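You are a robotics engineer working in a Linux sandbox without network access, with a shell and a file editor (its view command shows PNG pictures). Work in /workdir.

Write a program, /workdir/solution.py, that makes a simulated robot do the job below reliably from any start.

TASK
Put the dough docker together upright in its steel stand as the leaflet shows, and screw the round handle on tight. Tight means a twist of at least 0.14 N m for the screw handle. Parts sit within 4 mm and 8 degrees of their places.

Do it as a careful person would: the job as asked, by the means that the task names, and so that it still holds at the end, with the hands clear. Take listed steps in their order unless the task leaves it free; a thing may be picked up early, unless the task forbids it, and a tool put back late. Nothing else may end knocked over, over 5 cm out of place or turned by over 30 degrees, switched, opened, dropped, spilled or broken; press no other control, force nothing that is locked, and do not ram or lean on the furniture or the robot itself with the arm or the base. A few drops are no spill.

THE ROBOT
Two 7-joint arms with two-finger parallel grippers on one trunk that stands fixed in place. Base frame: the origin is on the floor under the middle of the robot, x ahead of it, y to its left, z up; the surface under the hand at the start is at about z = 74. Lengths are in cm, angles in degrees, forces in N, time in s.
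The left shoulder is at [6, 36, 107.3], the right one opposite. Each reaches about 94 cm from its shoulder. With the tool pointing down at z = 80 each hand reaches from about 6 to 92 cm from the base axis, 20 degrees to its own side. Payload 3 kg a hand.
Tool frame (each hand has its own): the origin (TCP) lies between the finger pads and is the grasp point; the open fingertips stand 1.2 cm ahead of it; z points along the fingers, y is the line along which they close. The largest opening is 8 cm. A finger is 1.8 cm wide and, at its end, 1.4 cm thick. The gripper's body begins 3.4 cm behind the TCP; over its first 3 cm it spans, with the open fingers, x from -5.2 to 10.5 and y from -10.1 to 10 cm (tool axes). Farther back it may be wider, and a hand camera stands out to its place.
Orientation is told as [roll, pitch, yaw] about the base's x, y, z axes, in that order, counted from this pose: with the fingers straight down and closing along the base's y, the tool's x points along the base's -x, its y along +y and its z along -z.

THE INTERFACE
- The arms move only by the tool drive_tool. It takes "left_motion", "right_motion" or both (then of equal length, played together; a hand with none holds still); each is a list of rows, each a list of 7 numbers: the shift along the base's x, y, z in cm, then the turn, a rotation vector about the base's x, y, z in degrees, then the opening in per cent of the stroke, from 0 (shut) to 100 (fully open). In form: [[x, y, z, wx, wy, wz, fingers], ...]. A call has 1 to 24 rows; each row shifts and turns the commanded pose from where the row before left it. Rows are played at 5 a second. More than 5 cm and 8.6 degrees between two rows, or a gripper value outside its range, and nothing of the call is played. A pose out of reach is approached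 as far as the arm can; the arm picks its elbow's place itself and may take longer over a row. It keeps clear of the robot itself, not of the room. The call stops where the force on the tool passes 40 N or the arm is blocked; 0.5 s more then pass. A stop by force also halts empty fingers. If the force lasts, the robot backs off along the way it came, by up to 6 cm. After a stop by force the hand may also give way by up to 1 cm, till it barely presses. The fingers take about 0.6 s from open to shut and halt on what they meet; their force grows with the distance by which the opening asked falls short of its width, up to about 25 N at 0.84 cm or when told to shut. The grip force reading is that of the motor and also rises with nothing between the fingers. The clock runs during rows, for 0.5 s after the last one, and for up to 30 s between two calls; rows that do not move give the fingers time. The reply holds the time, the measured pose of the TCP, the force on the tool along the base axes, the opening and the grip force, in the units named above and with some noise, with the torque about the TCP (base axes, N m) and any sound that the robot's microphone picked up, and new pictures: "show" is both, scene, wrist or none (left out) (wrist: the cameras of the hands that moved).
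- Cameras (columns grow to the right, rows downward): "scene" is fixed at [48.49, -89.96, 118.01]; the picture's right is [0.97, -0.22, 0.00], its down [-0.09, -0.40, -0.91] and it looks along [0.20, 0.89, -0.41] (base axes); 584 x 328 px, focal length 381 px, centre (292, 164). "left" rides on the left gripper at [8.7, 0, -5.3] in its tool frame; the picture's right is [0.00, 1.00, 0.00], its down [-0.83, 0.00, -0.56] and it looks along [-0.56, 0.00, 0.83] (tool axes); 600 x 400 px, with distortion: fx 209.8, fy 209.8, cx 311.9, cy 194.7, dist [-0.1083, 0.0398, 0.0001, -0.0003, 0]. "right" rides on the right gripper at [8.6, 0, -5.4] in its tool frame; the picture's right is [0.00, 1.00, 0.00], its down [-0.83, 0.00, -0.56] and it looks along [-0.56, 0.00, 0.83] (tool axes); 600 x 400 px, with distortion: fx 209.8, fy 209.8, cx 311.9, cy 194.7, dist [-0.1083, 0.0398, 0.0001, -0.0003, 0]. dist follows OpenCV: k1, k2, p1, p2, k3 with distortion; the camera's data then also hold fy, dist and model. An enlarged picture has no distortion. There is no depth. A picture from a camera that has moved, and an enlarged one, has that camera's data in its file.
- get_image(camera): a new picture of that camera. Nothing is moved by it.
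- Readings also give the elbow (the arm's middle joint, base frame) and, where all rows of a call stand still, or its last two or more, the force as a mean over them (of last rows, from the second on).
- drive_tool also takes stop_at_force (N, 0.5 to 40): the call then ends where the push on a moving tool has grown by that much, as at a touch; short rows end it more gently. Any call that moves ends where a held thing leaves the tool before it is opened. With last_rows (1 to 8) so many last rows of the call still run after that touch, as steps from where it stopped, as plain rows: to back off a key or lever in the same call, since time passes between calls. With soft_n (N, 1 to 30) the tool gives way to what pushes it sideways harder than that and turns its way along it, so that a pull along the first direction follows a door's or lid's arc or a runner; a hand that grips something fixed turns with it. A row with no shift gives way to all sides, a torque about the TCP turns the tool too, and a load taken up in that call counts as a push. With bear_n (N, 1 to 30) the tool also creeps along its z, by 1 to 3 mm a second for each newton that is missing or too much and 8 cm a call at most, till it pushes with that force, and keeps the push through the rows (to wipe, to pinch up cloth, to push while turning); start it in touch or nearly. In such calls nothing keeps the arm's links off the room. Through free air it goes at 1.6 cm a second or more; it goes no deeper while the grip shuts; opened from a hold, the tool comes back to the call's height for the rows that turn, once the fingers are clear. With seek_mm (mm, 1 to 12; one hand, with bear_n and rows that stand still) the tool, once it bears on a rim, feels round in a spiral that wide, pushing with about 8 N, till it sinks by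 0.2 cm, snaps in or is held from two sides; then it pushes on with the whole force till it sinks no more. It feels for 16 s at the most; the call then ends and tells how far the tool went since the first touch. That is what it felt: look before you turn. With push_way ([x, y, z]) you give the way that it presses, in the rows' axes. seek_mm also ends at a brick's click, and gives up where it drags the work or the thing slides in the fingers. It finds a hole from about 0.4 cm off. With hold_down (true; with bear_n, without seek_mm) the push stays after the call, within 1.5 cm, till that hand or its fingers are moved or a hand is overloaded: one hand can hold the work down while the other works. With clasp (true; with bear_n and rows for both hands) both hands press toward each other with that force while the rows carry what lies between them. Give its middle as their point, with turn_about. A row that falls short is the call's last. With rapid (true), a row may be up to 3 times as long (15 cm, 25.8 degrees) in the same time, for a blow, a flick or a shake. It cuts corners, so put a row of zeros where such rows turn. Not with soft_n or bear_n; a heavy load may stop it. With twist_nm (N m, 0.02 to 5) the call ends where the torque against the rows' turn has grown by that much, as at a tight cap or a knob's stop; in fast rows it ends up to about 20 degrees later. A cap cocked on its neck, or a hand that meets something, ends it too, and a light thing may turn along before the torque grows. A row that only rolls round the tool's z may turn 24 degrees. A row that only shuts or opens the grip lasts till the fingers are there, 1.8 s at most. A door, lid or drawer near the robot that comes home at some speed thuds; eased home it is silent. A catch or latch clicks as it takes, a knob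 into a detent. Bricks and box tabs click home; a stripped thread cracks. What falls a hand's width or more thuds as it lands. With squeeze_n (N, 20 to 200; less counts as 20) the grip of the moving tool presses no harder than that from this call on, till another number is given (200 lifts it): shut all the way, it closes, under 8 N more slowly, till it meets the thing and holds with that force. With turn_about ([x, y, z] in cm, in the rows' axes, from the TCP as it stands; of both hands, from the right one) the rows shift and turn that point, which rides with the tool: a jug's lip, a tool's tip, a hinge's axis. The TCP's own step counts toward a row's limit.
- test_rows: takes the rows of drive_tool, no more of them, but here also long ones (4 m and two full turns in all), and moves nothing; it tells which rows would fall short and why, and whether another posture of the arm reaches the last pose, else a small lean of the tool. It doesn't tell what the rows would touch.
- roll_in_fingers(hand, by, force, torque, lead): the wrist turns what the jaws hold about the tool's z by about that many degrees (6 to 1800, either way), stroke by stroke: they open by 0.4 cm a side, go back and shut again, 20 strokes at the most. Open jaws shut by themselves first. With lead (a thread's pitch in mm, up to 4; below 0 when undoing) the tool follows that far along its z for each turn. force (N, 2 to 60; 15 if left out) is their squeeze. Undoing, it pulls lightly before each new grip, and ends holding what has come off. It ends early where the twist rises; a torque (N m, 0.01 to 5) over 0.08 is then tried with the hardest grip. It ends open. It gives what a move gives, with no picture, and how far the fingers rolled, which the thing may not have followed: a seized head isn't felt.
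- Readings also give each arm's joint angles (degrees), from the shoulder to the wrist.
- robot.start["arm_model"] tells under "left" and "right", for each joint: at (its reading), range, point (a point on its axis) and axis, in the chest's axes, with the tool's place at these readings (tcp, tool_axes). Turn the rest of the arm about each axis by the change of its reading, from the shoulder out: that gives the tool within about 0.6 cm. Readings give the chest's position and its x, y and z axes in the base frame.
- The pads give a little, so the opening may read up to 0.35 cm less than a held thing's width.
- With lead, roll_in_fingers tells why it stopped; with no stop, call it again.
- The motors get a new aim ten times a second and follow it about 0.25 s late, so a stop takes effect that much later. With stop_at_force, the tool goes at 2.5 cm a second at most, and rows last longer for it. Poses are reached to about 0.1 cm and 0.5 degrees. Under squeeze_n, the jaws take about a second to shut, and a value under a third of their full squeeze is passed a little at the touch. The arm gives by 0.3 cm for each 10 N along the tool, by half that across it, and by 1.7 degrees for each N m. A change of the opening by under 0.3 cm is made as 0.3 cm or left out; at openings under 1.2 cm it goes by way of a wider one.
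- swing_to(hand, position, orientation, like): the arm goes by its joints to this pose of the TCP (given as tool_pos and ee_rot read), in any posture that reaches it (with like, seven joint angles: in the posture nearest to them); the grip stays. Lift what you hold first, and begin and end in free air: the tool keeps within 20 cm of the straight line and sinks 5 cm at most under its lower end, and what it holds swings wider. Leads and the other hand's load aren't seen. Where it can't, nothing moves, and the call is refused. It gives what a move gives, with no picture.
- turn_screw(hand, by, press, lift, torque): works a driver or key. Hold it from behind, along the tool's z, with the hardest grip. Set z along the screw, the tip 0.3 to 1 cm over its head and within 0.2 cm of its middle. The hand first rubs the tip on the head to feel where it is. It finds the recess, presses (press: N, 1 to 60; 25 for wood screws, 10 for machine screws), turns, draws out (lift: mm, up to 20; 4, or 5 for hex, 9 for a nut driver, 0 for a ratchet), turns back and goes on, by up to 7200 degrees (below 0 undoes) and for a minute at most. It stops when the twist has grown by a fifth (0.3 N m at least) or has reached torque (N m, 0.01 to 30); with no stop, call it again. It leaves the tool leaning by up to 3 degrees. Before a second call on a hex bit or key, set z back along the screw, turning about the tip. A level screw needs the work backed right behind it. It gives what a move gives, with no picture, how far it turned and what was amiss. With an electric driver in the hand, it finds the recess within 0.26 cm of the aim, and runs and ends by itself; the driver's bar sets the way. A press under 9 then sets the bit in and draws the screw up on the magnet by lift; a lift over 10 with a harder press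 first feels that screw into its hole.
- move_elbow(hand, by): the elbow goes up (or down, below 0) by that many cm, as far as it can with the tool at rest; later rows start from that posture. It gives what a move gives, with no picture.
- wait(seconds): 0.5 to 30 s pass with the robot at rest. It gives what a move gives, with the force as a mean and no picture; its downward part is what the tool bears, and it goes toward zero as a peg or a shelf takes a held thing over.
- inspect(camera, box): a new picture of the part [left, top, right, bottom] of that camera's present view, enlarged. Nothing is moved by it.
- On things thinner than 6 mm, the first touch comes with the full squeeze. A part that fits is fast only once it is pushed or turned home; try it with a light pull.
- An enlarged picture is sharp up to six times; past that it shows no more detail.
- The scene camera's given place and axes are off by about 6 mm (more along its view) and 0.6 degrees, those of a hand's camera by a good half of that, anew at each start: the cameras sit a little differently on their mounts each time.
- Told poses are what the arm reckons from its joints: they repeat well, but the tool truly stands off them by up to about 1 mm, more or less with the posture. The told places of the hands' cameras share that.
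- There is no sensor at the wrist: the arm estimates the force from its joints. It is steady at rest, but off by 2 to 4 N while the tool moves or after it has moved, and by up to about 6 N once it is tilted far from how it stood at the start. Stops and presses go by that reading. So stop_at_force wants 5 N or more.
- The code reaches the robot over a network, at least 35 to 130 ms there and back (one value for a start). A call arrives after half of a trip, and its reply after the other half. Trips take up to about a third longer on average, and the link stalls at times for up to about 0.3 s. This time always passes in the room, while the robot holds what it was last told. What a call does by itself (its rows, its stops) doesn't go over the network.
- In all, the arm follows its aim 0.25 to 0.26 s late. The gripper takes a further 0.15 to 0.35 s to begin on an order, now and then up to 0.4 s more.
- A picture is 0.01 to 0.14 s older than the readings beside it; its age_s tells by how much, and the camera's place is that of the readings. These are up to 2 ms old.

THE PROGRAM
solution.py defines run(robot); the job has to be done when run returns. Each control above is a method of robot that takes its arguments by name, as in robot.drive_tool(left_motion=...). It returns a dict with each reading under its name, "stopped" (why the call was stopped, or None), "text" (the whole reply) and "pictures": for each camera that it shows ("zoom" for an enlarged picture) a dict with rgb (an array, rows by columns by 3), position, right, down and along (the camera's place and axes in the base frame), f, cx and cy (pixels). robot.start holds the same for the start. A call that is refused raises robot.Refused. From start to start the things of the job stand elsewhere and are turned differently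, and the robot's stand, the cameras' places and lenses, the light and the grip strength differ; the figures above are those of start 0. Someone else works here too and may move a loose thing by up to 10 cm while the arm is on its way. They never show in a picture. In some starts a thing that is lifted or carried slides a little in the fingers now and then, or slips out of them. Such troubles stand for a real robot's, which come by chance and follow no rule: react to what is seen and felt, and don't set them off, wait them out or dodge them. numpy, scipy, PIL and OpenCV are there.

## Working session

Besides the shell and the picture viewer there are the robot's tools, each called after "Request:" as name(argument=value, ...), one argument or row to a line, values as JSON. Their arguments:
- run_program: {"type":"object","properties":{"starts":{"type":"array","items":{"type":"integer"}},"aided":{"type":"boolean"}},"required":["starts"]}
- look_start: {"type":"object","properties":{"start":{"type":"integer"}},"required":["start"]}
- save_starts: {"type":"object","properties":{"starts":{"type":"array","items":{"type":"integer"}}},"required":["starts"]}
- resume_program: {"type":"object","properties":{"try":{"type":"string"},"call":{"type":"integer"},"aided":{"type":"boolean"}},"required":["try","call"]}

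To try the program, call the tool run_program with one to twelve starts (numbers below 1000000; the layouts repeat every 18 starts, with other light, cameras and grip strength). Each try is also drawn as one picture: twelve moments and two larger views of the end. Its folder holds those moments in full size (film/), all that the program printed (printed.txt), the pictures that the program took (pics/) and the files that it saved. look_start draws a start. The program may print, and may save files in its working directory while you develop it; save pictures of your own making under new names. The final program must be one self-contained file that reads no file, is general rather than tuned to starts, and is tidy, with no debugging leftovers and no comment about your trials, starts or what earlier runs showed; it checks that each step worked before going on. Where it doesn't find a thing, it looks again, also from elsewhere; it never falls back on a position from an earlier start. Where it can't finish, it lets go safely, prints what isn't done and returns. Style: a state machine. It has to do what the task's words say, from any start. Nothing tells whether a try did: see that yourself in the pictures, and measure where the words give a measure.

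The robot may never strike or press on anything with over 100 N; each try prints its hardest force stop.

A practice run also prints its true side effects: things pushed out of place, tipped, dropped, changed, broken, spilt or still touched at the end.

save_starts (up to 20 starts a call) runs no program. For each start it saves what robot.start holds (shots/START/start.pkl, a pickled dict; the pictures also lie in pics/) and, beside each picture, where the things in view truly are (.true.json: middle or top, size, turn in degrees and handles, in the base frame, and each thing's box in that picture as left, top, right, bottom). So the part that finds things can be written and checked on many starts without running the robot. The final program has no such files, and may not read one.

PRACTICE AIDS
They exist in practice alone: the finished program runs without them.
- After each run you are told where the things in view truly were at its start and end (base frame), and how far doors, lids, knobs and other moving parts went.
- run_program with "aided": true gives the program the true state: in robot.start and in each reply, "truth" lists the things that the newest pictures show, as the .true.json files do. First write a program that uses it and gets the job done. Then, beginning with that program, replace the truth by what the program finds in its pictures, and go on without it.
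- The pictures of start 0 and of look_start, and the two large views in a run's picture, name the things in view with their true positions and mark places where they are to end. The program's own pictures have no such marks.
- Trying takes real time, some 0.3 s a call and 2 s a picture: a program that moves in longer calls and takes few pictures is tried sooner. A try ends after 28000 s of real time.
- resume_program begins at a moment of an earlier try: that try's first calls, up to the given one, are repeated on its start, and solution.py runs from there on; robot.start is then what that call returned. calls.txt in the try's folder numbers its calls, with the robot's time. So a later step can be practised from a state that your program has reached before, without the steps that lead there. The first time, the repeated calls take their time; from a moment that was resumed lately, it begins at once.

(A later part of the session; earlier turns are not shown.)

```bash
cd /workdir && cat dev/p4_scene.py
```

```text
# ---------------------------------------------------------------- the table, and where a hand can go on it

LIFTS = (0.3, 0.5, 0.7, 0.85, 0.93, 1.0, 1.12)  # how far the TCP may stand over the place that is gripped
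LEAN = 58  # how far from the upright a hand may take a part that has room
EASY = 12  # the cost of a grasp that has room all round

# held is the part's frame in the tool's; gap is the opening on the way there.
Grasp = collections.namedtuple("Grasp", "cost arm held pose gap", defaults=[None] * 4)


class Scene:
    """What is known of the table and of the things on it."""

    def __init__(self, arms):
        self.arms = arms
        self.stand = self.leaflet = None
        self.newest = None  # the part that has been put on the stand and is not yet checked
        self.boards, self.loose, self.built = [], [], []
        self.bare = np.zeros((0, 3))  # places with bare table all round them

    @property
    def fixtures(self):
        neck = self.built[1:] and Thing(NECK, self.stand.place)
        return [thing for thing in (self.stand, self.leaflet, *self.boards, *self.built, neck, self.newest) if thing]

    def near(self, thing, reach):
        """The other loose parts within reach of a thing, the nearest first."""
        others = [other for other in self.loose if other is not thing and apart(other.middle, thing.middle) < reach]
        return sorted(others, key=lambda other: apart(other.middle, thing.middle))

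    def distance(self, points, without=()):
        """How far each point is from the table and from all on it."""
        result = points[..., 2] - TABLE
        for thing in self.fixtures + self.loose:
            if thing not in without:
                corners = thing.points
                near = np.all((points > corners.min(0) - 10) & (points < corners.max(0) + 10), axis=-1)
                result[near] = np.minimum(result[near], thing.distance(points[near]))
        return result

    def room(self, spheres, without=()):
        return (self.distance(spheres[..., :3], without) - spheres[..., 3]).min(-1)

    def rate(self, arm, frames, fingers, without=(), cramped=0):
        """The poses of many tool frames and the cost of each: infinite where out of reach or touching.

        In a cramped place (1, or 2 as a last resort) the margins round the hand and the arm are cut.
        """
        options = pose_of(frames) + np.multiply.outer([-360, 0, 360], [0, 0, 0, 0, 0, 1])[:, None]
        strain = np.maximum(*[arm.strain(shifted(options, Z * up).reshape(-1, 6)) for up in (0, 5)]).reshape(3, -1)
        poses, cost = options[strain.argmin(0), np.arange(len(frames))], strain.min(0)
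        reached = np.flatnonzero(np.isfinite(cost))
        for lot in np.split(reached, range(1000, len(reached), 1000)) if len(reached) else ():
            body = arm.body(poses[lot], fingers)
            body[:, len(fingers):, 3] -= 0.35 * bool(cramped)
            room = self.room(body, without)
            clear = room > (0.14, 0.035, -0.12)[cramped]
            aside = self.room(body[clear] + [0, 0, 0.5, 0], without)
            cost[lot[~clear]] = np.inf
            cost[lot[clear]] += 14 * np.clip(0.62 - aside, 0, None) + 12 * np.clip(0.3 - room[clear], 0, None)
        return poses, cost

    def route(self, arm, goal, without=()):
        """A clear way to a pose: straight if that will do, else up, across and down."""
        here, fingers = arm.aim, arm.load()
        lowest = max(min(here[2], goal[2]), TABLE + 9)
        crossings = [(here, goal)] if apart(here, goal) < 1 or min(here[2], goal[2]) >= lowest else []
        crossings += [[shifted(pose, Z * max(height - pose[2], 0)) for pose in (here, goal)]
                      for height in np.arange(lowest, TABLE + 42, 3.0)]
        ends = self.room(arm.body(np.array([here, goal]), fingers), without).min()
        best, least = None, np.inf
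        for a, b in crossings:
            way, beyond = min(((way, np.isinf(arm.strain(trace(way), 71.5)).sum()) for way in arm.ways(a, b)),
                              key=lambda option: option[1])
            margin = min(2.2, ends - 0.05) if a is here else 2.2
            if beyond < least and self.room(arm.body(trace(way), fingers), without).min() >= margin:
                best, least = [here, *way, goal], beyond
            if least == 0:
                break
        if best is None:
            raise Setback(f"there is no clear way for the {arm.side} arm")
        return [pose for last, pose in zip(best, best[1:]) if not np.allclose(pose, last)] or [goal]

    def way_up(self, arm):
        """The way to lift a part; the handle, which rolls, is taken away from the table's edges if there is room."""
        free = shifted(arm.aim, Z * 1.5)
        way = [free, shifted(free, 3 * Z + 8 * unit((self.stand.middle - free[:3]) * [1, 1, 0]))]
        path = trace(way)
        clear = np.isfinite(arm.strain(path)).all() and self.room(arm.body(path, arm.load())).min() > 0.4
        return way if clear and arm.held.kind is HANDLE else [shifted(free, Z * 3)]

    # ---- what the pictures show

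    def update(self, views):
        """Bring the scene up to date from whole pictures of the table."""
        stand, leaflet, boards = find_stand(views), find_leaflet(views), find_boards(views)
        if stand and not (self.stand and apart(stand.middle, self.stand.middle) < 0.8):
            for part in self.built:
                part.place = stand.place @ inverse(self.stand.place) @ part.place
            self.stand = stand
        self.leaflet, self.boards = leaflet or self.leaflet, boards or self.boards
        if not (self.stand and self.leaflet and self.boards):
            raise Setback("the stand, the leaflet and the two boards are not all in sight")
        axles = [Thing(AXLE, self.boards[0].place @ frame((*HOLDER.at, HOLDER.low - AXLE.low)))] * self.lacking(AXLE, [])
        screens = self.stand.bodies[1:] + [body for thing in self.built + axles for body in thing.bodies]
        screens.append(carry(self.leaflet.place, LEAFLET.shape.bodies[0]))
        top = find_table_top(views) * (self.leaflet.distance(GRID + Z * TABLE) > 0)
        top *= np.min([apart(GRID, arm.shoulder) for arm in self.arms], axis=0) < 90
        self.bare = (GRID + Z * TABLE)[::5, ::5][top[::5, ::5] > 9]
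        seen = axles + find_loose(Plan(views, screens), top > 2, self.stand)
        kept = [known for known in self.loose if known.views
                and any(part.kind is known.kind and apart(known.middle, part.middle) < 1.2 for part in seen)]
        if kept:
            seen = axles + find_loose(Plan(views, screens + [body for part in kept for body in part.bodies]), top > 2, self.stand)
        self.loose = kept + sorted(seen, key=lambda part: ORDER.index(part.kind))

    def lacking(self, kind, found):
        """How many parts of a kind are neither built in, nor held, nor among those found."""
        held = [arm.held for arm in self.arms if arm.held]
        return ORDER.count(kind) - sum(part.kind is kind for part in self.built + held + found)

    def weed(self):
        """Forget the sightings that measured parts account for; gives those that are left to be measured."""
        found, sighted = [], []
        for part in sorted(self.loose, key=lambda part: not part.views):
            if self.lacking(part.kind, found) > 0 and all(known.distance(part.middle) > 0.3 for known in found):
                (found if part.views else sighted).append(part)
        self.loose = found + sighted
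        return sighted

    def find_mouth(self, views):
        """Where the next part enters: the stand's socket or the axle's tip, fitted in close views."""
        if not views:
            raise Setback("there is no clear view of the part's place")
        if self.built:
            thing, shape = self.built[0], axle_shape(max(self.stack_top, -6))
            guesses = [frame(off) @ thing.place for off in block((0, -0.4, 0.4), (0, -0.4, 0.4), (0,))]
            spread, search = (0.3, 0.3, 0.1, 0.5, 0.5, 0.01), 0.25
        else:
            thing, shape = self.stand, SOCKET
            guesses = [thing.place @ level((0, 0, 0), yaw) for yaw in range(0, 180, 30)]
            spread, search = (0.4, 0.4, 0.08, 0.05, 0.05, 10), 0.8
        place, score = max((fit([(view, shape) for view in views], guess, spread, search=search) for guess in guesses),
                           key=lambda result: result[1])
        if score < 0.75 * GOOD_FIT:
            raise Setback(f"the {thing.kind.name} is not where it was")
        if self.built:
            # The hand goes by what its own camera sees now; what is known of the axle is only mended by it.
            foot = carry(self.stand.place, Z * SOCKET_FLOOR)
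            along = unit(0.7 * thing.place[:3, 3] + 0.3 * place[:3, 3] - foot)
            thing.place = frame(foot - AXLE.low * along, turn_onto(Z, along) @ self.stand.place[:3, :3])
            return place[:3, 3]
        thing.place = level((*place[:2, 3], TABLE), heading(place[:, 0]))
        return carry(place, Z * STAND.high)

    # ---- where the parts belong

    @property
    def stack_top(self):
        """How high the stack reaches, along the axle."""
        return COLLAR_TOP + sum(part.kind.high - part.kind.low for part in self.built[1:])

    def seat(self, kind):
        """The frame in which the next part ends."""
        stand = self.stand.place
        if kind is AXLE:
            return level(stand[:3, 3] + Z * (SOCKET_FLOOR - AXLE.low), heading(stand[:, 0]))
        return level(carry(self.built[0].place, Z * (self.stack_top - kind.low)), heading(stand[:, 0]))

    def plan_mount(self, arm, kind, held):
        """The best yaw at which a part, held so, goes in its place: (cost, yaw, pose)."""
        if kind is not ORDER[len(self.built)] or angle(-Z, held[:3, 2]) > (81 if kind is HANDLE else 48):
            return np.inf, None, None
        seat = self.seat(kind)
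        position = seat[:3, 3] + Z
        if kind is not AXLE:
            position[2] = max(position[2], self.built[0].place[2, 3] - 2.5)
        yaws = heading(seat[:, 0]) + np.arange(0, 360, kind.period)
        poses, cost = self.rate(arm, level(position, yaws) @ inverse(held), finger_balls(kind.width, kind.width + 1))
        best = np.argmin(cost)
        return cost[best] + 0.06 * angle(-Z, held[:3, 2]), yaws[best], poses[best]

    def free_spots(self, arm, kind):
        """Places where a part can be put down, with how well an arm could then take it to the axle."""
        spots = self.bare[np.isfinite(arm.strain(np.c_[self.bare + 2 * Z, np.zeros((len(self.bare), 3))]))]
        things = self.fixtures + self.loose
        space = np.min([thing.distance(spots + 0.6 * Z) for thing in things], axis=0)
        cost = np.where(space > kind.radius + 2.5, np.clip(kind.radius + 9 - space, 0, None), np.inf)
        upright = np.zeros((len(spots) + 1, 6))
        upright[:, :3] = np.vstack([spots + 2 * Z, self.stand.place[:3, 3] + 25 * Z])
        onward = [other.strain(upright) for other in self.arms]
        cost += np.min([strain[:-1] + strain[-1] for strain in onward], axis=0)
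        cost += (0.25 if kind is HANDLE else 0.1) * apart(spots, upright[-1])
        chosen = []
        for i in np.argsort(cost):
            if np.isfinite(cost[i]) and len(chosen) < 6 and all(apart(spots[i], spots[j]) > 6 for j in chosen):
                chosen.append(i)
        return spots[chosen], cost[chosen]

    def plan_set_down(self, arm, kind, held):
        """The best way to put a part down so that it can be taken better: (cost, pose, its frame there)."""
        spots, spot_cost = self.free_spots(arm, kind)
        if not len(spots):
            return np.inf, None, None
        slants = (0, -90, 90) if kind in (HANDLE, AXLE) else np.r_[-50:51:10, 130:231:10]
        square = turn(Z * (90 - heading(held[1, :3])))
        spot, yaw, slant = block(range(len(spots)), range(0, 360, 15), slants).T
        spot = spot.astype(int)
        axes = turn(np.outer(yaw, Z)) @ turn(np.outer(slant, Y)) @ square
        heights = -(axes[:, 2] @ kind.points.T).min(1)
        middles = axes[..., 2] * [1, 1, 0] * (kind.low + kind.high) / 2
        places = frame(spots[spot] - middles + np.outer(heights, Z), axes)
        tools = frame(Z * 0.25) @ places @ inverse(held)
        lean = angle(tools[:, :3, 2], -Z)
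        spot, slant, axes, places, tools, lean = (a[lean < 76] for a in (spot, slant, axes, places, tools, lean))
        if not len(tools):
            return np.inf, None, None
        load = [finger_balls(kind.width, min(kind.width + 2, STROKE)), balls(carry(held, kind.points[::12]), 0.0)]
        poses, cost = self.rate(arm, tools, np.vstack(load))
        cost += 30 + spot_cost[spot] + 0.04 * lean
        if kind in (HANDLE, AXLE):
            slope = frame(rotation=turn(np.outer(heading(axes[..., 2]), Z)) @ turn(Y * 44) @ TOOL_DOWN)
            again = frame(places[:, :3, 3] + kind.grips[0] * axes[..., 2] + Z) @ slope
            onward = np.min([self.rate(other, again, finger_balls(kind.width, kind.width + 1))[1] for other in self.arms], axis=0)
            cost += np.where(slant == 0, 0, 5 + np.minimum(onward, 30))
        else:
            cost += 0.1 * np.abs(wrap(slant, 180))
        best = np.argmin(cost)
        return cost[best], shifted(poses[best], -0.25 * Z), places[best]

    # ---- how to take a part

    def floor(self, points):
        """The height of what lies under each point: the table, a board or the stand's foot."""
        heights = np.full(len(points), TABLE)
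        for base in (self.stand, *self.boards):
            plate = base.kind.solids[0]
            over = plate.distance(carry(inverse(base.place), points) * [1, 1, 0] + Z * plate.high / 2) < -0.35
            heights[over] = TABLE + plate.high
        return heights

    def settle(self, part, views, search=0.0):
        """Fit a part at the height of what it rests on, which is known better than views tell: (frame, score)."""
        sunk = (self.floor(part.points) - part.points[:, 2]).max()
        rested = frame(Z * sunk * (-0.45 < sunk < 0.6)) @ part.place
        turns = (1, 1, 0.5) if part.kind is AXLE else (3, 3, 3)
        return fit_part(part.shape, views, [rested], (0.3, 0.3, 0.015, *turns), search)

    def grasps(self, arm, part, cramped, without=()):
        """All ways to take a part, the cheapest first.

        For a cramped part the search is finer, the jaws open less and it may lie off the pads' middle.
        """
        kind, place = part.kind, part.place
        azimuths = kind.azimuths if cramped or kind is PIN_WHEEL else kind.azimuths[::2]
        if cramped == 2 and kind is PIN_WHEEL:
            azimuths = np.add.outer(azimuths, (-9, 0, 9)).ravel()  # the closing jaws turn it the rest of the way
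        azimuth, tilt = block(azimuths, range(-140, 141, 5 if cramped else 10)).T
        if kind in (GUIDE, SPACER, HANDLE) and place[2, 2] < 0.99:
            azimuth += heading(place[2, :3])
        axes = place[:3, :3] @ turn(np.outer(azimuth, Z)) @ turn(np.outer(tilt, Y)) @ TOOL_DOWN
        lean, roll = angle(axes[..., 2], -Z), np.abs(angle(axes[..., 1], Z) - 90)
        slides = np.array([0, -1, 1] if cramped else [0]) * (0.5 - kind.span / 2)
        way, grip, lift, slide = block(np.flatnonzero((lean < LEAN + 9 * bool(cramped)) & (roll < 24)), kind.grips, LIFTS, slides).T
        axes, lean, roll, slant = (values[way.astype(int)] for values in (axes, lean, roll, np.radians(tilt)))
        offset = lift[:, None] * unit(Z - axes[:, 2, 1:2] * axes[..., 1]) + slide[:, None] * axes[..., 0]
        tools = frame(carry(place, np.outer(grip, Z)) + offset, axes)
        across, ahead = (np.abs((offset * axes[..., k]).sum(1)) for k in (0, 2))
        overhang = np.maximum(across + kind.span * np.abs(np.cos(slant)) - 0.9, ahead + kind.span * np.abs(np.sin(slant)) - 1.1)
        keep = np.flatnonzero((across < 0.57) & (overhang < 0.1))
        effort = 0.04 * lean + 0.12 * roll + 3 * lift + 3 * np.abs(slide) + 30 * np.clip(overhang - 0.03, 0, None)
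        found = []
        for play, penalty in ((0.25, 6),) if cramped else ((0.9, 0), (0.4, 2.5)):
            gap = kind.width + 2 * play
            poses, cost = self.rate(arm, tools[keep], finger_balls(kind.width, gap), [part, *without], cramped)
            found += [Grasp(cost[i] + penalty + effort[k], arm, inverse(tools[k]) @ place, poses[i], gap)
                      for i, k in enumerate(keep) if cost[i] < np.inf]
        return sorted(found, key=lambda grasp: grasp.cost)

    def plan_pick(self, part, without=()):
        """The best grasp for a part, with a view to what comes after it."""
        best, least, kind = Grasp(np.inf), np.inf, part.kind
        palm = np.vstack([PALM, CAMERA])
        for (cramped, enough), arm in itertools.product(enumerate((0, EASY, np.inf)), self.arms):
            onward = {}
            for grasp in [] if best.cost < enough else self.grasps(arm, part, cramped, without):
                if grasp.cost >= least:
                    break
                held = grasp.held
                if np.any(Thing(kind, held).distance(palm[:, :3]) < palm[:, 3]):
                    continue
                key = (*np.round(held[:3, 0 if kind is AXLE else 2:3].ravel(), 2), *np.round(held[:3, 3] / 1.5))
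                if key not in onward:
                    onward[key] = self.plan_mount(arm, kind, held)[0]
                    if np.isinf(onward[key]) and grasp.cost + 30 < least:
                        onward[key] = self.plan_set_down(arm, kind, held)[0]
                if grasp.cost + onward[key] < least:
                    best, least = grasp, grasp.cost + onward[key]
        return best

    def pushes(self, arm, part, shift):
        """The best way for the shut fingers to push a part by shift: (cost, first pose, last pose)."""
        fingers, way, points = finger_balls(0, 0), unit(shift), part.points
        axes = np.array([turn(Z * heading(way)) @ turn(Y * fore) @ turn(X * side) @ turn(Z * spin) @ TOOL_DOWN for fore, side, spin
                         in block(range(-55, 26, 10), range(-60, 61, 12), np.add.outer((0, 90, 180, 270), (-20, 0, 20)).ravel())])
        tips = fingers[:, :3] @ np.swapaxes(axes, 1, 2)
        over = tips[..., 2] - tips[..., 2].min(1, keepdims=True)
        touch = (tips * (over < 0.6)[..., None]).sum(1) / (over < 0.6).sum(1, keepdims=True)
        front = np.where(over < np.ptp(points[:, 2]) + 0.5, tips @ way, -np.inf).max(1)
        behind = ((part.middle - points) @ way).max() + 0.5
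        origins = part.middle - touch + np.outer(touch @ way - front - behind, way)
        origins[:, 2] = points[:, 2].min() + 0.3 - tips[..., 2].min(1)
        poses, cost = self.rate(arm, frame(origins, axes), fingers, cramped=1)
        cost += 0.04 * angle(axes[..., 2], -Z)
        for i in np.argsort(cost)[:np.isfinite(cost).sum()]:
            path = trace([poses[i], shifted(poses[i], shift + 0.5 * way)])
            if np.isfinite(arm.strain(path)).all() and self.room(arm.body(path, fingers), [part]).min() > 0:
                return cost[i], path[0], path[-1]
        return np.inf, None, None

    def plan_push(self, part):
        """How to push a cramped part to a place where it is easily gripped: (arm, first pose, last pose) or None."""
        best, least = None, np.inf
        for bearing, length in block(range(0, 360, 20), (4.5, 9)):
            shift = length * turn(Z * bearing)[:, 0]
            if self.distance(part.points + 0.2 * Z + np.linspace(0.1, 1, 12)[:, None, None] * shift, [part]).min() < 0:
                continue
            moved = Thing(part.kind, frame(shift) @ part.place)
            moved.place[2, 3] += (self.floor(moved.points) - moved.points[:, 2]).max()
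            after = min((grasp.cost for arm in self.arms for grasp in self.grasps(arm, moved, 0, [part])[:1]), default=np.inf)
            for arm in self.arms if after < least else ():
                cost, first, last = self.pushes(arm, part, shift)
                if cost + after < least:
                    best, least = (arm, first, last), cost + after
        return best

    # ---- where to look from

    def vantages(self, arm, points, attitude, height, without=(), used=()):
        """Two poses at this attitude and height from which the camera sees the points well and from two sides."""
        middle, axes = points.mean(0), tool_axes(np.r_[0, 0, 0, attitude])
        camera = frame(rotation=axes) @ arm.mount
        drop = height + camera[2, 3] - middle[2]
        slope, bearing = block((0.2, 0.45, 0.7, 1.0, 1.4, 2.0, 2.8), range(-180, 180, 20)).T
        eyes = middle + drop * (slope[:, None] * turn(np.outer(bearing + attitude[2], Z))[..., 0] + Z)
        poses = np.c_[eyes - camera[:3, 3], np.tile(attitude, (len(eyes), 1))]
        marks = points[::max(1, len(points) // 13)]
        pixels = arm.pixels((marks - eyes[:, None]) @ camera[:3, :3])
        seen = np.all((pixels > 12) & (pixels < np.array(arm.lens["rgb"].shape[1::-1]) - 12), axis=-1)
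        lengths = np.linalg.norm(eyes[:, None] - marks, axis=-1)[..., None, None]
        rays = marks[:, None] + unit(eyes[:, None] - marks)[:, :, None] * (0.8 + (lengths - 5) * np.linspace(0, 1, 36)[:, None])
        seen &= self.distance(rays, without).min(-1) > 0.1
        near = (rays - poses[:, None, None, :3]) @ axes
        seen &= ~np.any([np.all((near > body.min(0) - 0.3) & (near < body.max(0) + 0.3), axis=-1).any(-1)
                         for body in hand_bodies(arm.asked_gap) + (arm.held.bodies if arm.held else [])], axis=0)
        worth = 3 * seen.mean(1) - 0.5 * np.abs(slope - 0.6) - 0.02 * arm.strain(poses)
        worth -= sum(0.6 * (np.linalg.norm(eyes - view.camera[:3, 3], axis=1) < 0.25 * drop) for view in used)
        worth[(self.room(arm.body(poses, arm.load())) < 1.5) | (seen.mean(1) < 0.4)] = -np.inf
        sight = unit(eyes - middle)
        pairs = worth[:, None] + worth + np.minimum(angle(sight[:, None], sight), 45) / 25
        pairs -= 0.003 * apart(poses, arm.aim)[:, None]
        if not np.isfinite(pairs.max()):
            return []
        return [poses[i] for i in np.unravel_index(np.argmax(pairs), pairs.shape)]
```

```bash
cd /workdir && cat dev/p0_base.py dev/p2_models.py
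```

```text
"""Put the dough docker together in its stand and screw the handle on.

Lengths are in cm and angles in degrees. A "frame" is a 4x4 matrix; a "pose" is
[x, y, z, roll, pitch, yaw] of a tool, with the yaw counted on past a half turn.
"""
import collections
import contextlib
import functools
import itertools

import cv2
import numpy as np
from scipy import ndimage
from scipy.spatial.transform import Rotation

# ---------------------------------------------------------------- geometry

X, Y, Z = np.eye(3)
TOOL_DOWN = np.diag([-1.0, 1.0, -1.0])


def unit(v):
    return v / np.maximum(np.linalg.norm(v, axis=-1, keepdims=True), 1e-9)


def turn(vector):
    """Rotation matrix of a rotation vector."""
    return Rotation.from_rotvec(vector, degrees=True).as_matrix()


def turn_vector(matrix):
    return Rotation.from_matrix(matrix).as_rotvec(degrees=True)


def turn_onto(a, b):
    """The least rotation that takes direction a to direction b."""
    axis = np.cross(a, b)
    return turn(unit(axis if np.linalg.norm(axis) > 1e-9 else X) * angle(a, b))


def angle(a, b):
    return np.degrees(np.arccos(np.clip((unit(a) * unit(b)).sum(-1), -1, 1)))


def heading(v):
    return np.degrees(np.arctan2(v[..., 1], v[..., 0]))


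def wrap(a, period=360):
    return (a + period / 2) % period - period / 2


def apart(a, b):
    """Distance of two points as seen from above."""
    return np.linalg.norm(np.asarray(a)[..., :2] - np.asarray(b)[..., :2], axis=-1)


def frame(position=(0, 0, 0), rotation=np.eye(3)):
    """One frame, or many of many positions or rotations."""
    result = np.zeros(np.broadcast_shapes(np.shape(position)[:-1], np.shape(rotation)[:-2]) + (4, 4))
    result[..., :3, :3], result[..., :3, 3], result[..., 3, 3] = rotation, position, 1
    return result


def level(position, yaw=0.0):
    return frame(position, turn(np.multiply.outer(yaw, Z)))


def inverse(f):
    return frame(-f[:3, :3].T @ f[:3, 3], f[:3, :3].T)


def carry(f, points):
    """Points of frame f, told in the frame that f is told in."""
    return np.asarray(points) @ f[:3, :3].T + f[:3, 3]


def tool_axes(poses):
    return Rotation.from_euler("xyz", np.asarray(poses)[..., 3:], degrees=True).as_matrix() @ TOOL_DOWN


def frame_of(pose):
    return frame(pose[:3], tool_axes(pose))


def pose_of(f):
    turns = Rotation.from_matrix(f[..., :3, :3] @ TOOL_DOWN).as_euler("xyz", degrees=True)
    return np.concatenate([f[..., :3, 3], turns], axis=-1)


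def pose_near(f, other):
    """The pose of a frame, with the yaw that is nearest to another pose's."""
    pose = pose_of(f)
    pose[5] = other[5] + wrap(pose[5] - other[5])
    return pose


def shifted(pose, shift):
    return np.asarray(pose) + np.r_[shift, 0, 0, 0]


def trace(poses):
    """Closely spaced poses on the straight lines from each pose to the next."""
    return np.vstack([np.linspace(a, b, int(max(np.linalg.norm((b - a)[:3]) / 1.5, np.abs(b - a)[3:].max() / 6)) + 2)
                      for a, b in zip(poses, poses[1:])])


def circle(radius, z, count=48):
    a = np.arange(count) * 2 * np.pi / count
    return np.c_[radius * np.cos(a), radius * np.sin(a), np.full(count, z)]


def lathe(*profile, count=48):
    """Points on a round convex body with the given (radius, z) profile."""
    return np.vstack([circle(r, z, count) for r, z in profile])


def block(*values):
    """Every combination of the given values, one in each row."""
    return np.array(list(itertools.product(*values)), float)


# ---------------------------------------------------------------- the things of the job


class Solid:
    """An upright prism on a rounded rectangle; with no half sides it is a cylinder."""

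    def __init__(self, radius, low, high, half=(0, 0), at=(0, 0)):
        self.radius, self.low, self.high, self.half, self.at = radius, low, high, np.array(half), np.array(at)
        ring = circle(radius, 0, 48) @ turn(Z * 3.75)
        ring[:, :2] += np.sign(ring[:, :2]) * half + at
        self.points = np.vstack([ring + Z * low, ring + Z * high])

    def distance(self, points):
        side = np.linalg.norm(np.maximum(np.abs(points[..., :2] - self.at) - self.half, 0), axis=-1) - self.radius
        up = np.maximum(self.low - points[..., 2], points[..., 2] - self.high)
        return np.hypot(np.maximum(side, 0), np.maximum(up, 0)) + np.minimum(np.maximum(side, up), 0)

    def rim(self, side):
        """The edge of its top (1) or bottom (-1) face."""
        return self.points[np.r_[0:48, 0] + 48 * (side > 0)], side * Z, False

    def rims(self):
        return [self.rim(1), self.rim(-1)]


class Kind:
    """A sort of thing: the room it takes, how it looks and, for a part, how it is held.

    A part's z runs up the axle. width lies between the jaws, grips are the places along z where it may
    be held, azimuths the ways round z, and it fits in its place at every multiple of period. A pad
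    touches it at span to either side of the grip.
    """

    def __init__(self, name, solids, shape, width=0.0, grips=(0.0,), azimuths=np.arange(0, 360, 7.5), period=15, span=0.0):
        self.name, self.solids, self.shape = name, solids, shape
        self.width, self.grips, self.azimuths, self.period, self.span = width, grips, azimuths, period, span
        self.points = np.vstack([solid.points for solid in solids])
        self.low, self.high = self.points[:, 2].min(), self.points[:, 2].max()
        self.radius = apart(self.points, (0, 0)).max()
        self.mark = Z * (solids[-1].low + solids[-1].high) / 2  # the middle of what is seen best from afar

    def distance(self, points):
        return np.min([solid.distance(points) for solid in self.solids], axis=0)


def ring_kind(name, colour, radius):
    body, bore = Solid(radius, -0.5, 0.5), Solid(0.54, -0.5, 0.5)
    return Kind(name, [body], Shape(colour, [body.points], body.rims() + bore.rims()), width=2 * radius)


def pin_wheel_kind():
    boss, hub, bore = Solid(1.09, -0.7, 0.7), Solid(1.8, -0.4, 0.4), Solid(0.53, -0.7, 0.7)
    pin = lathe((0.36, 1.6), (0.36, 2.075), (0.2, 2.67), (0.12, 2.75), count=12) @ turn(Y * 90).T
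    shape = Shape("grey", [boss.points, hub.points] + [pin @ turn(Z * a).T for a in range(0, 360, 30)],
                  boss.rims() + hub.rims() + bore.rims())
    solids = [boss, Solid(2.2, -0.38, 0.38), Solid(2.75, -0.15, 0.15)]
    return Kind("pin wheel", solids, shape, width=5.4, azimuths=np.arange(15.0, 360, 30), period=30, span=0.6)


def handle_kind():
    """Its steel ferrule is at the lower end."""
    ferrule, bore = Solid(1.24, -3.5, -3.0), Solid(0.42, -3.5, -2.0)
    grip, cap = Solid(1.22, -3.0, 3.0), Solid(0.89, 3.0, 3.5)
    seam = grip.rim(-1)[0][::-1]
    shape = Shape("black", [np.vstack([grip.points, cap.points])],
                  [ferrule.rim(-1), bore.rim(-1), cap.rim(1), (seam, unit(seam * [1, 1, 0]), True)], [ferrule.points])
    return Kind("handle", [ferrule, cap, grip], shape, width=2.4, grips=(1.9, 0.0, -1.5, -2.5))


def axle_kind():
    """Its frame lies at the tip of the thread."""
    rod = [Solid(0.5, -12, -6.7), Solid(0.5, -6.7, -1.4)]
    solids = [Solid(0.4, -1.4, 0), *rod, Solid(1.3, -12.6, -12), Solid(0.3, -19.6, -12.6, half=(0.6, 0.9))]
    return Kind("axle", solids, axle_shape(-19.6), width=1.0, grips=(-3.0, -6.0, -9.0), period=180)


def axle_shape(lowest):
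    """The axle from its tip down to where it is hidden."""
    collar, thread = Solid(1.3, -12.6, -12), lathe((0.4, -1.4), (0.4, -0.1), (0.3, 0))
    rod = Solid(0.5, max(lowest, -12), -1.4).points
    if lowest > -12.1:
        return Shape("any", [thread, rod], [Solid(0.3, -1, 0).rim(1)])
    grip = np.vstack([Solid(radius, z, -12.6, half=(0.6, 0.89)).points for radius, z in ((0.23, lowest + 0.25), (0.02, lowest))])
    return Shape("black", [grip], [collar.rim(1)], plain=[collar.points, rod, thread])


def board_kind(name, length, pegs, extras=()):
    plate = Solid(1.3, 0, 1.2, half=(length / 2 - 1.3, 8.7))
    solids = [plate, *extras] + [Solid(0.4, 1.2, 2.0, at=peg) for peg in pegs]
    return Kind(name, solids, Shape("green", [solid.points for solid in (plate, *extras)], [plate.rim(1)]))


def stand_kind():
    disc, boss = Solid(7.0, 0, 2.0), Solid(2.6, 2.0, 5.2)
    return Kind("stand", [disc, boss], Shape("grey", [disc.points, boss.points], [disc.rim(1), boss.rim(1)]))


def leaflet_kind():
    """Its frame lies in the middle of the sheet's foot, with x up the sheet."""
    sheet = Solid(0.1, -12, -0.25, half=(15.0, 20.9), at=(15.1, 0))
    return Kind("leaflet", [sheet], Shape("grey", [block((0.2, 30.25), (-21, 21), (0,))]))


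def pads_shape(gap):
    """The edges of the two black finger pads, in the tool's frame."""
    seams = np.array([[[0.861, 0.945, 0.8], [0.871, 0.94, -0.45]], [[0.7, 0.8, -0.534], [-0.7, 0.8, -0.535]],
                      [[0.86, 0.1, 1.014], [0.86, 0.7, 1.029]], [[-0.84, 0.6, -0.517], [-0.84, 0.05, -0.503]]])
    seams = seams + Y * gap / 2
    return Shape("dark", lines=[(line, unit(X - Z), True) for line in (*seams, *(seams * [1, -1, 1])[:, ::-1])])


GUIDE, SPACER = ring_kind("guide wheel", "red", 2.6), ring_kind("spacer", "blue", 1.1)
PIN_WHEEL, HANDLE, AXLE = pin_wheel_kind(), handle_kind(), axle_kind()
STAND, LEAFLET = stand_kind(), leaflet_kind()
NECK = Kind("neck", [Solid(2.75, 5.2, 8.6)], None)  # under the wheels, where a finger would catch
HOLDER = Solid(0.05, 1.2, 4.2, half=(1.85, 2.15), at=(7, 5.5))
AXLE_BOARD = board_kind("axle board", 23, [(0, -4), (0, 1.5), (0, 7), (-7.5, -4), (-7.5, 5.5)],
                        [HOLDER, Solid(1.7, 1.2, 2.8, at=(7, -3.5))])
PIN_BOARD = board_kind("pin wheel board", 21, [(4, -5), (4, 4), (-6, 4), (-6, -5)])
SOCKET = Shape("any", lines=[Solid(2.57, 2, 5.2).rim(1), Solid(0.01, 1, 5.2, half=(0.94, 1.24)).rim(1)])
STANDING_AXLE = axle_shape(-15.4)  # its foot may be hidden in the holder or the stand
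FLAT_GRIP = Shape("black", AXLE.shape.bodies[:1], plain=AXLE.shape.bodies[1:2])
DISTANT_AXLE = Shape("grey", AXLE.shape.bodies, AXLE.shape.lines)  # from afar, only colour tells it from its shadow
TABLE = 74.0
SOCKET_FLOOR = 1.0  # over the table
LEAFLET_LEAN = 61.1  # from the level
COLLAR_TOP, THREAD = -12.0, 1.4  # along the axle

# The leaflet's steps, from the stand up.
ORDER = [AXLE, GUIDE, PIN_WHEEL, SPACER, PIN_WHEEL, SPACER, PIN_WHEEL, SPACER, PIN_WHEEL, GUIDE, HANDLE]


class Thing:
    """A thing in the room, and the views in which it was measured."""

    def __init__(self, kind, place):
        self.kind, self.place, self.views = kind, place, []

    @property
    def middle(self):
        return carry(self.place, self.kind.mark)

    @property
    def points(self):
        return carry(self.place, self.kind.points)

    @property
    def bodies(self):
        return [carry(self.place, solid.points) for solid in self.kind.solids]

    @property
    def upright(self):
        return self.place[2, 2] > 0.9

    @property
    def shape(self):
        return STANDING_AXLE if self.kind is AXLE and self.upright else self.kind.shape

    def distance(self, points):
        return self.kind.distance(carry(inverse(self.place), points))
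```

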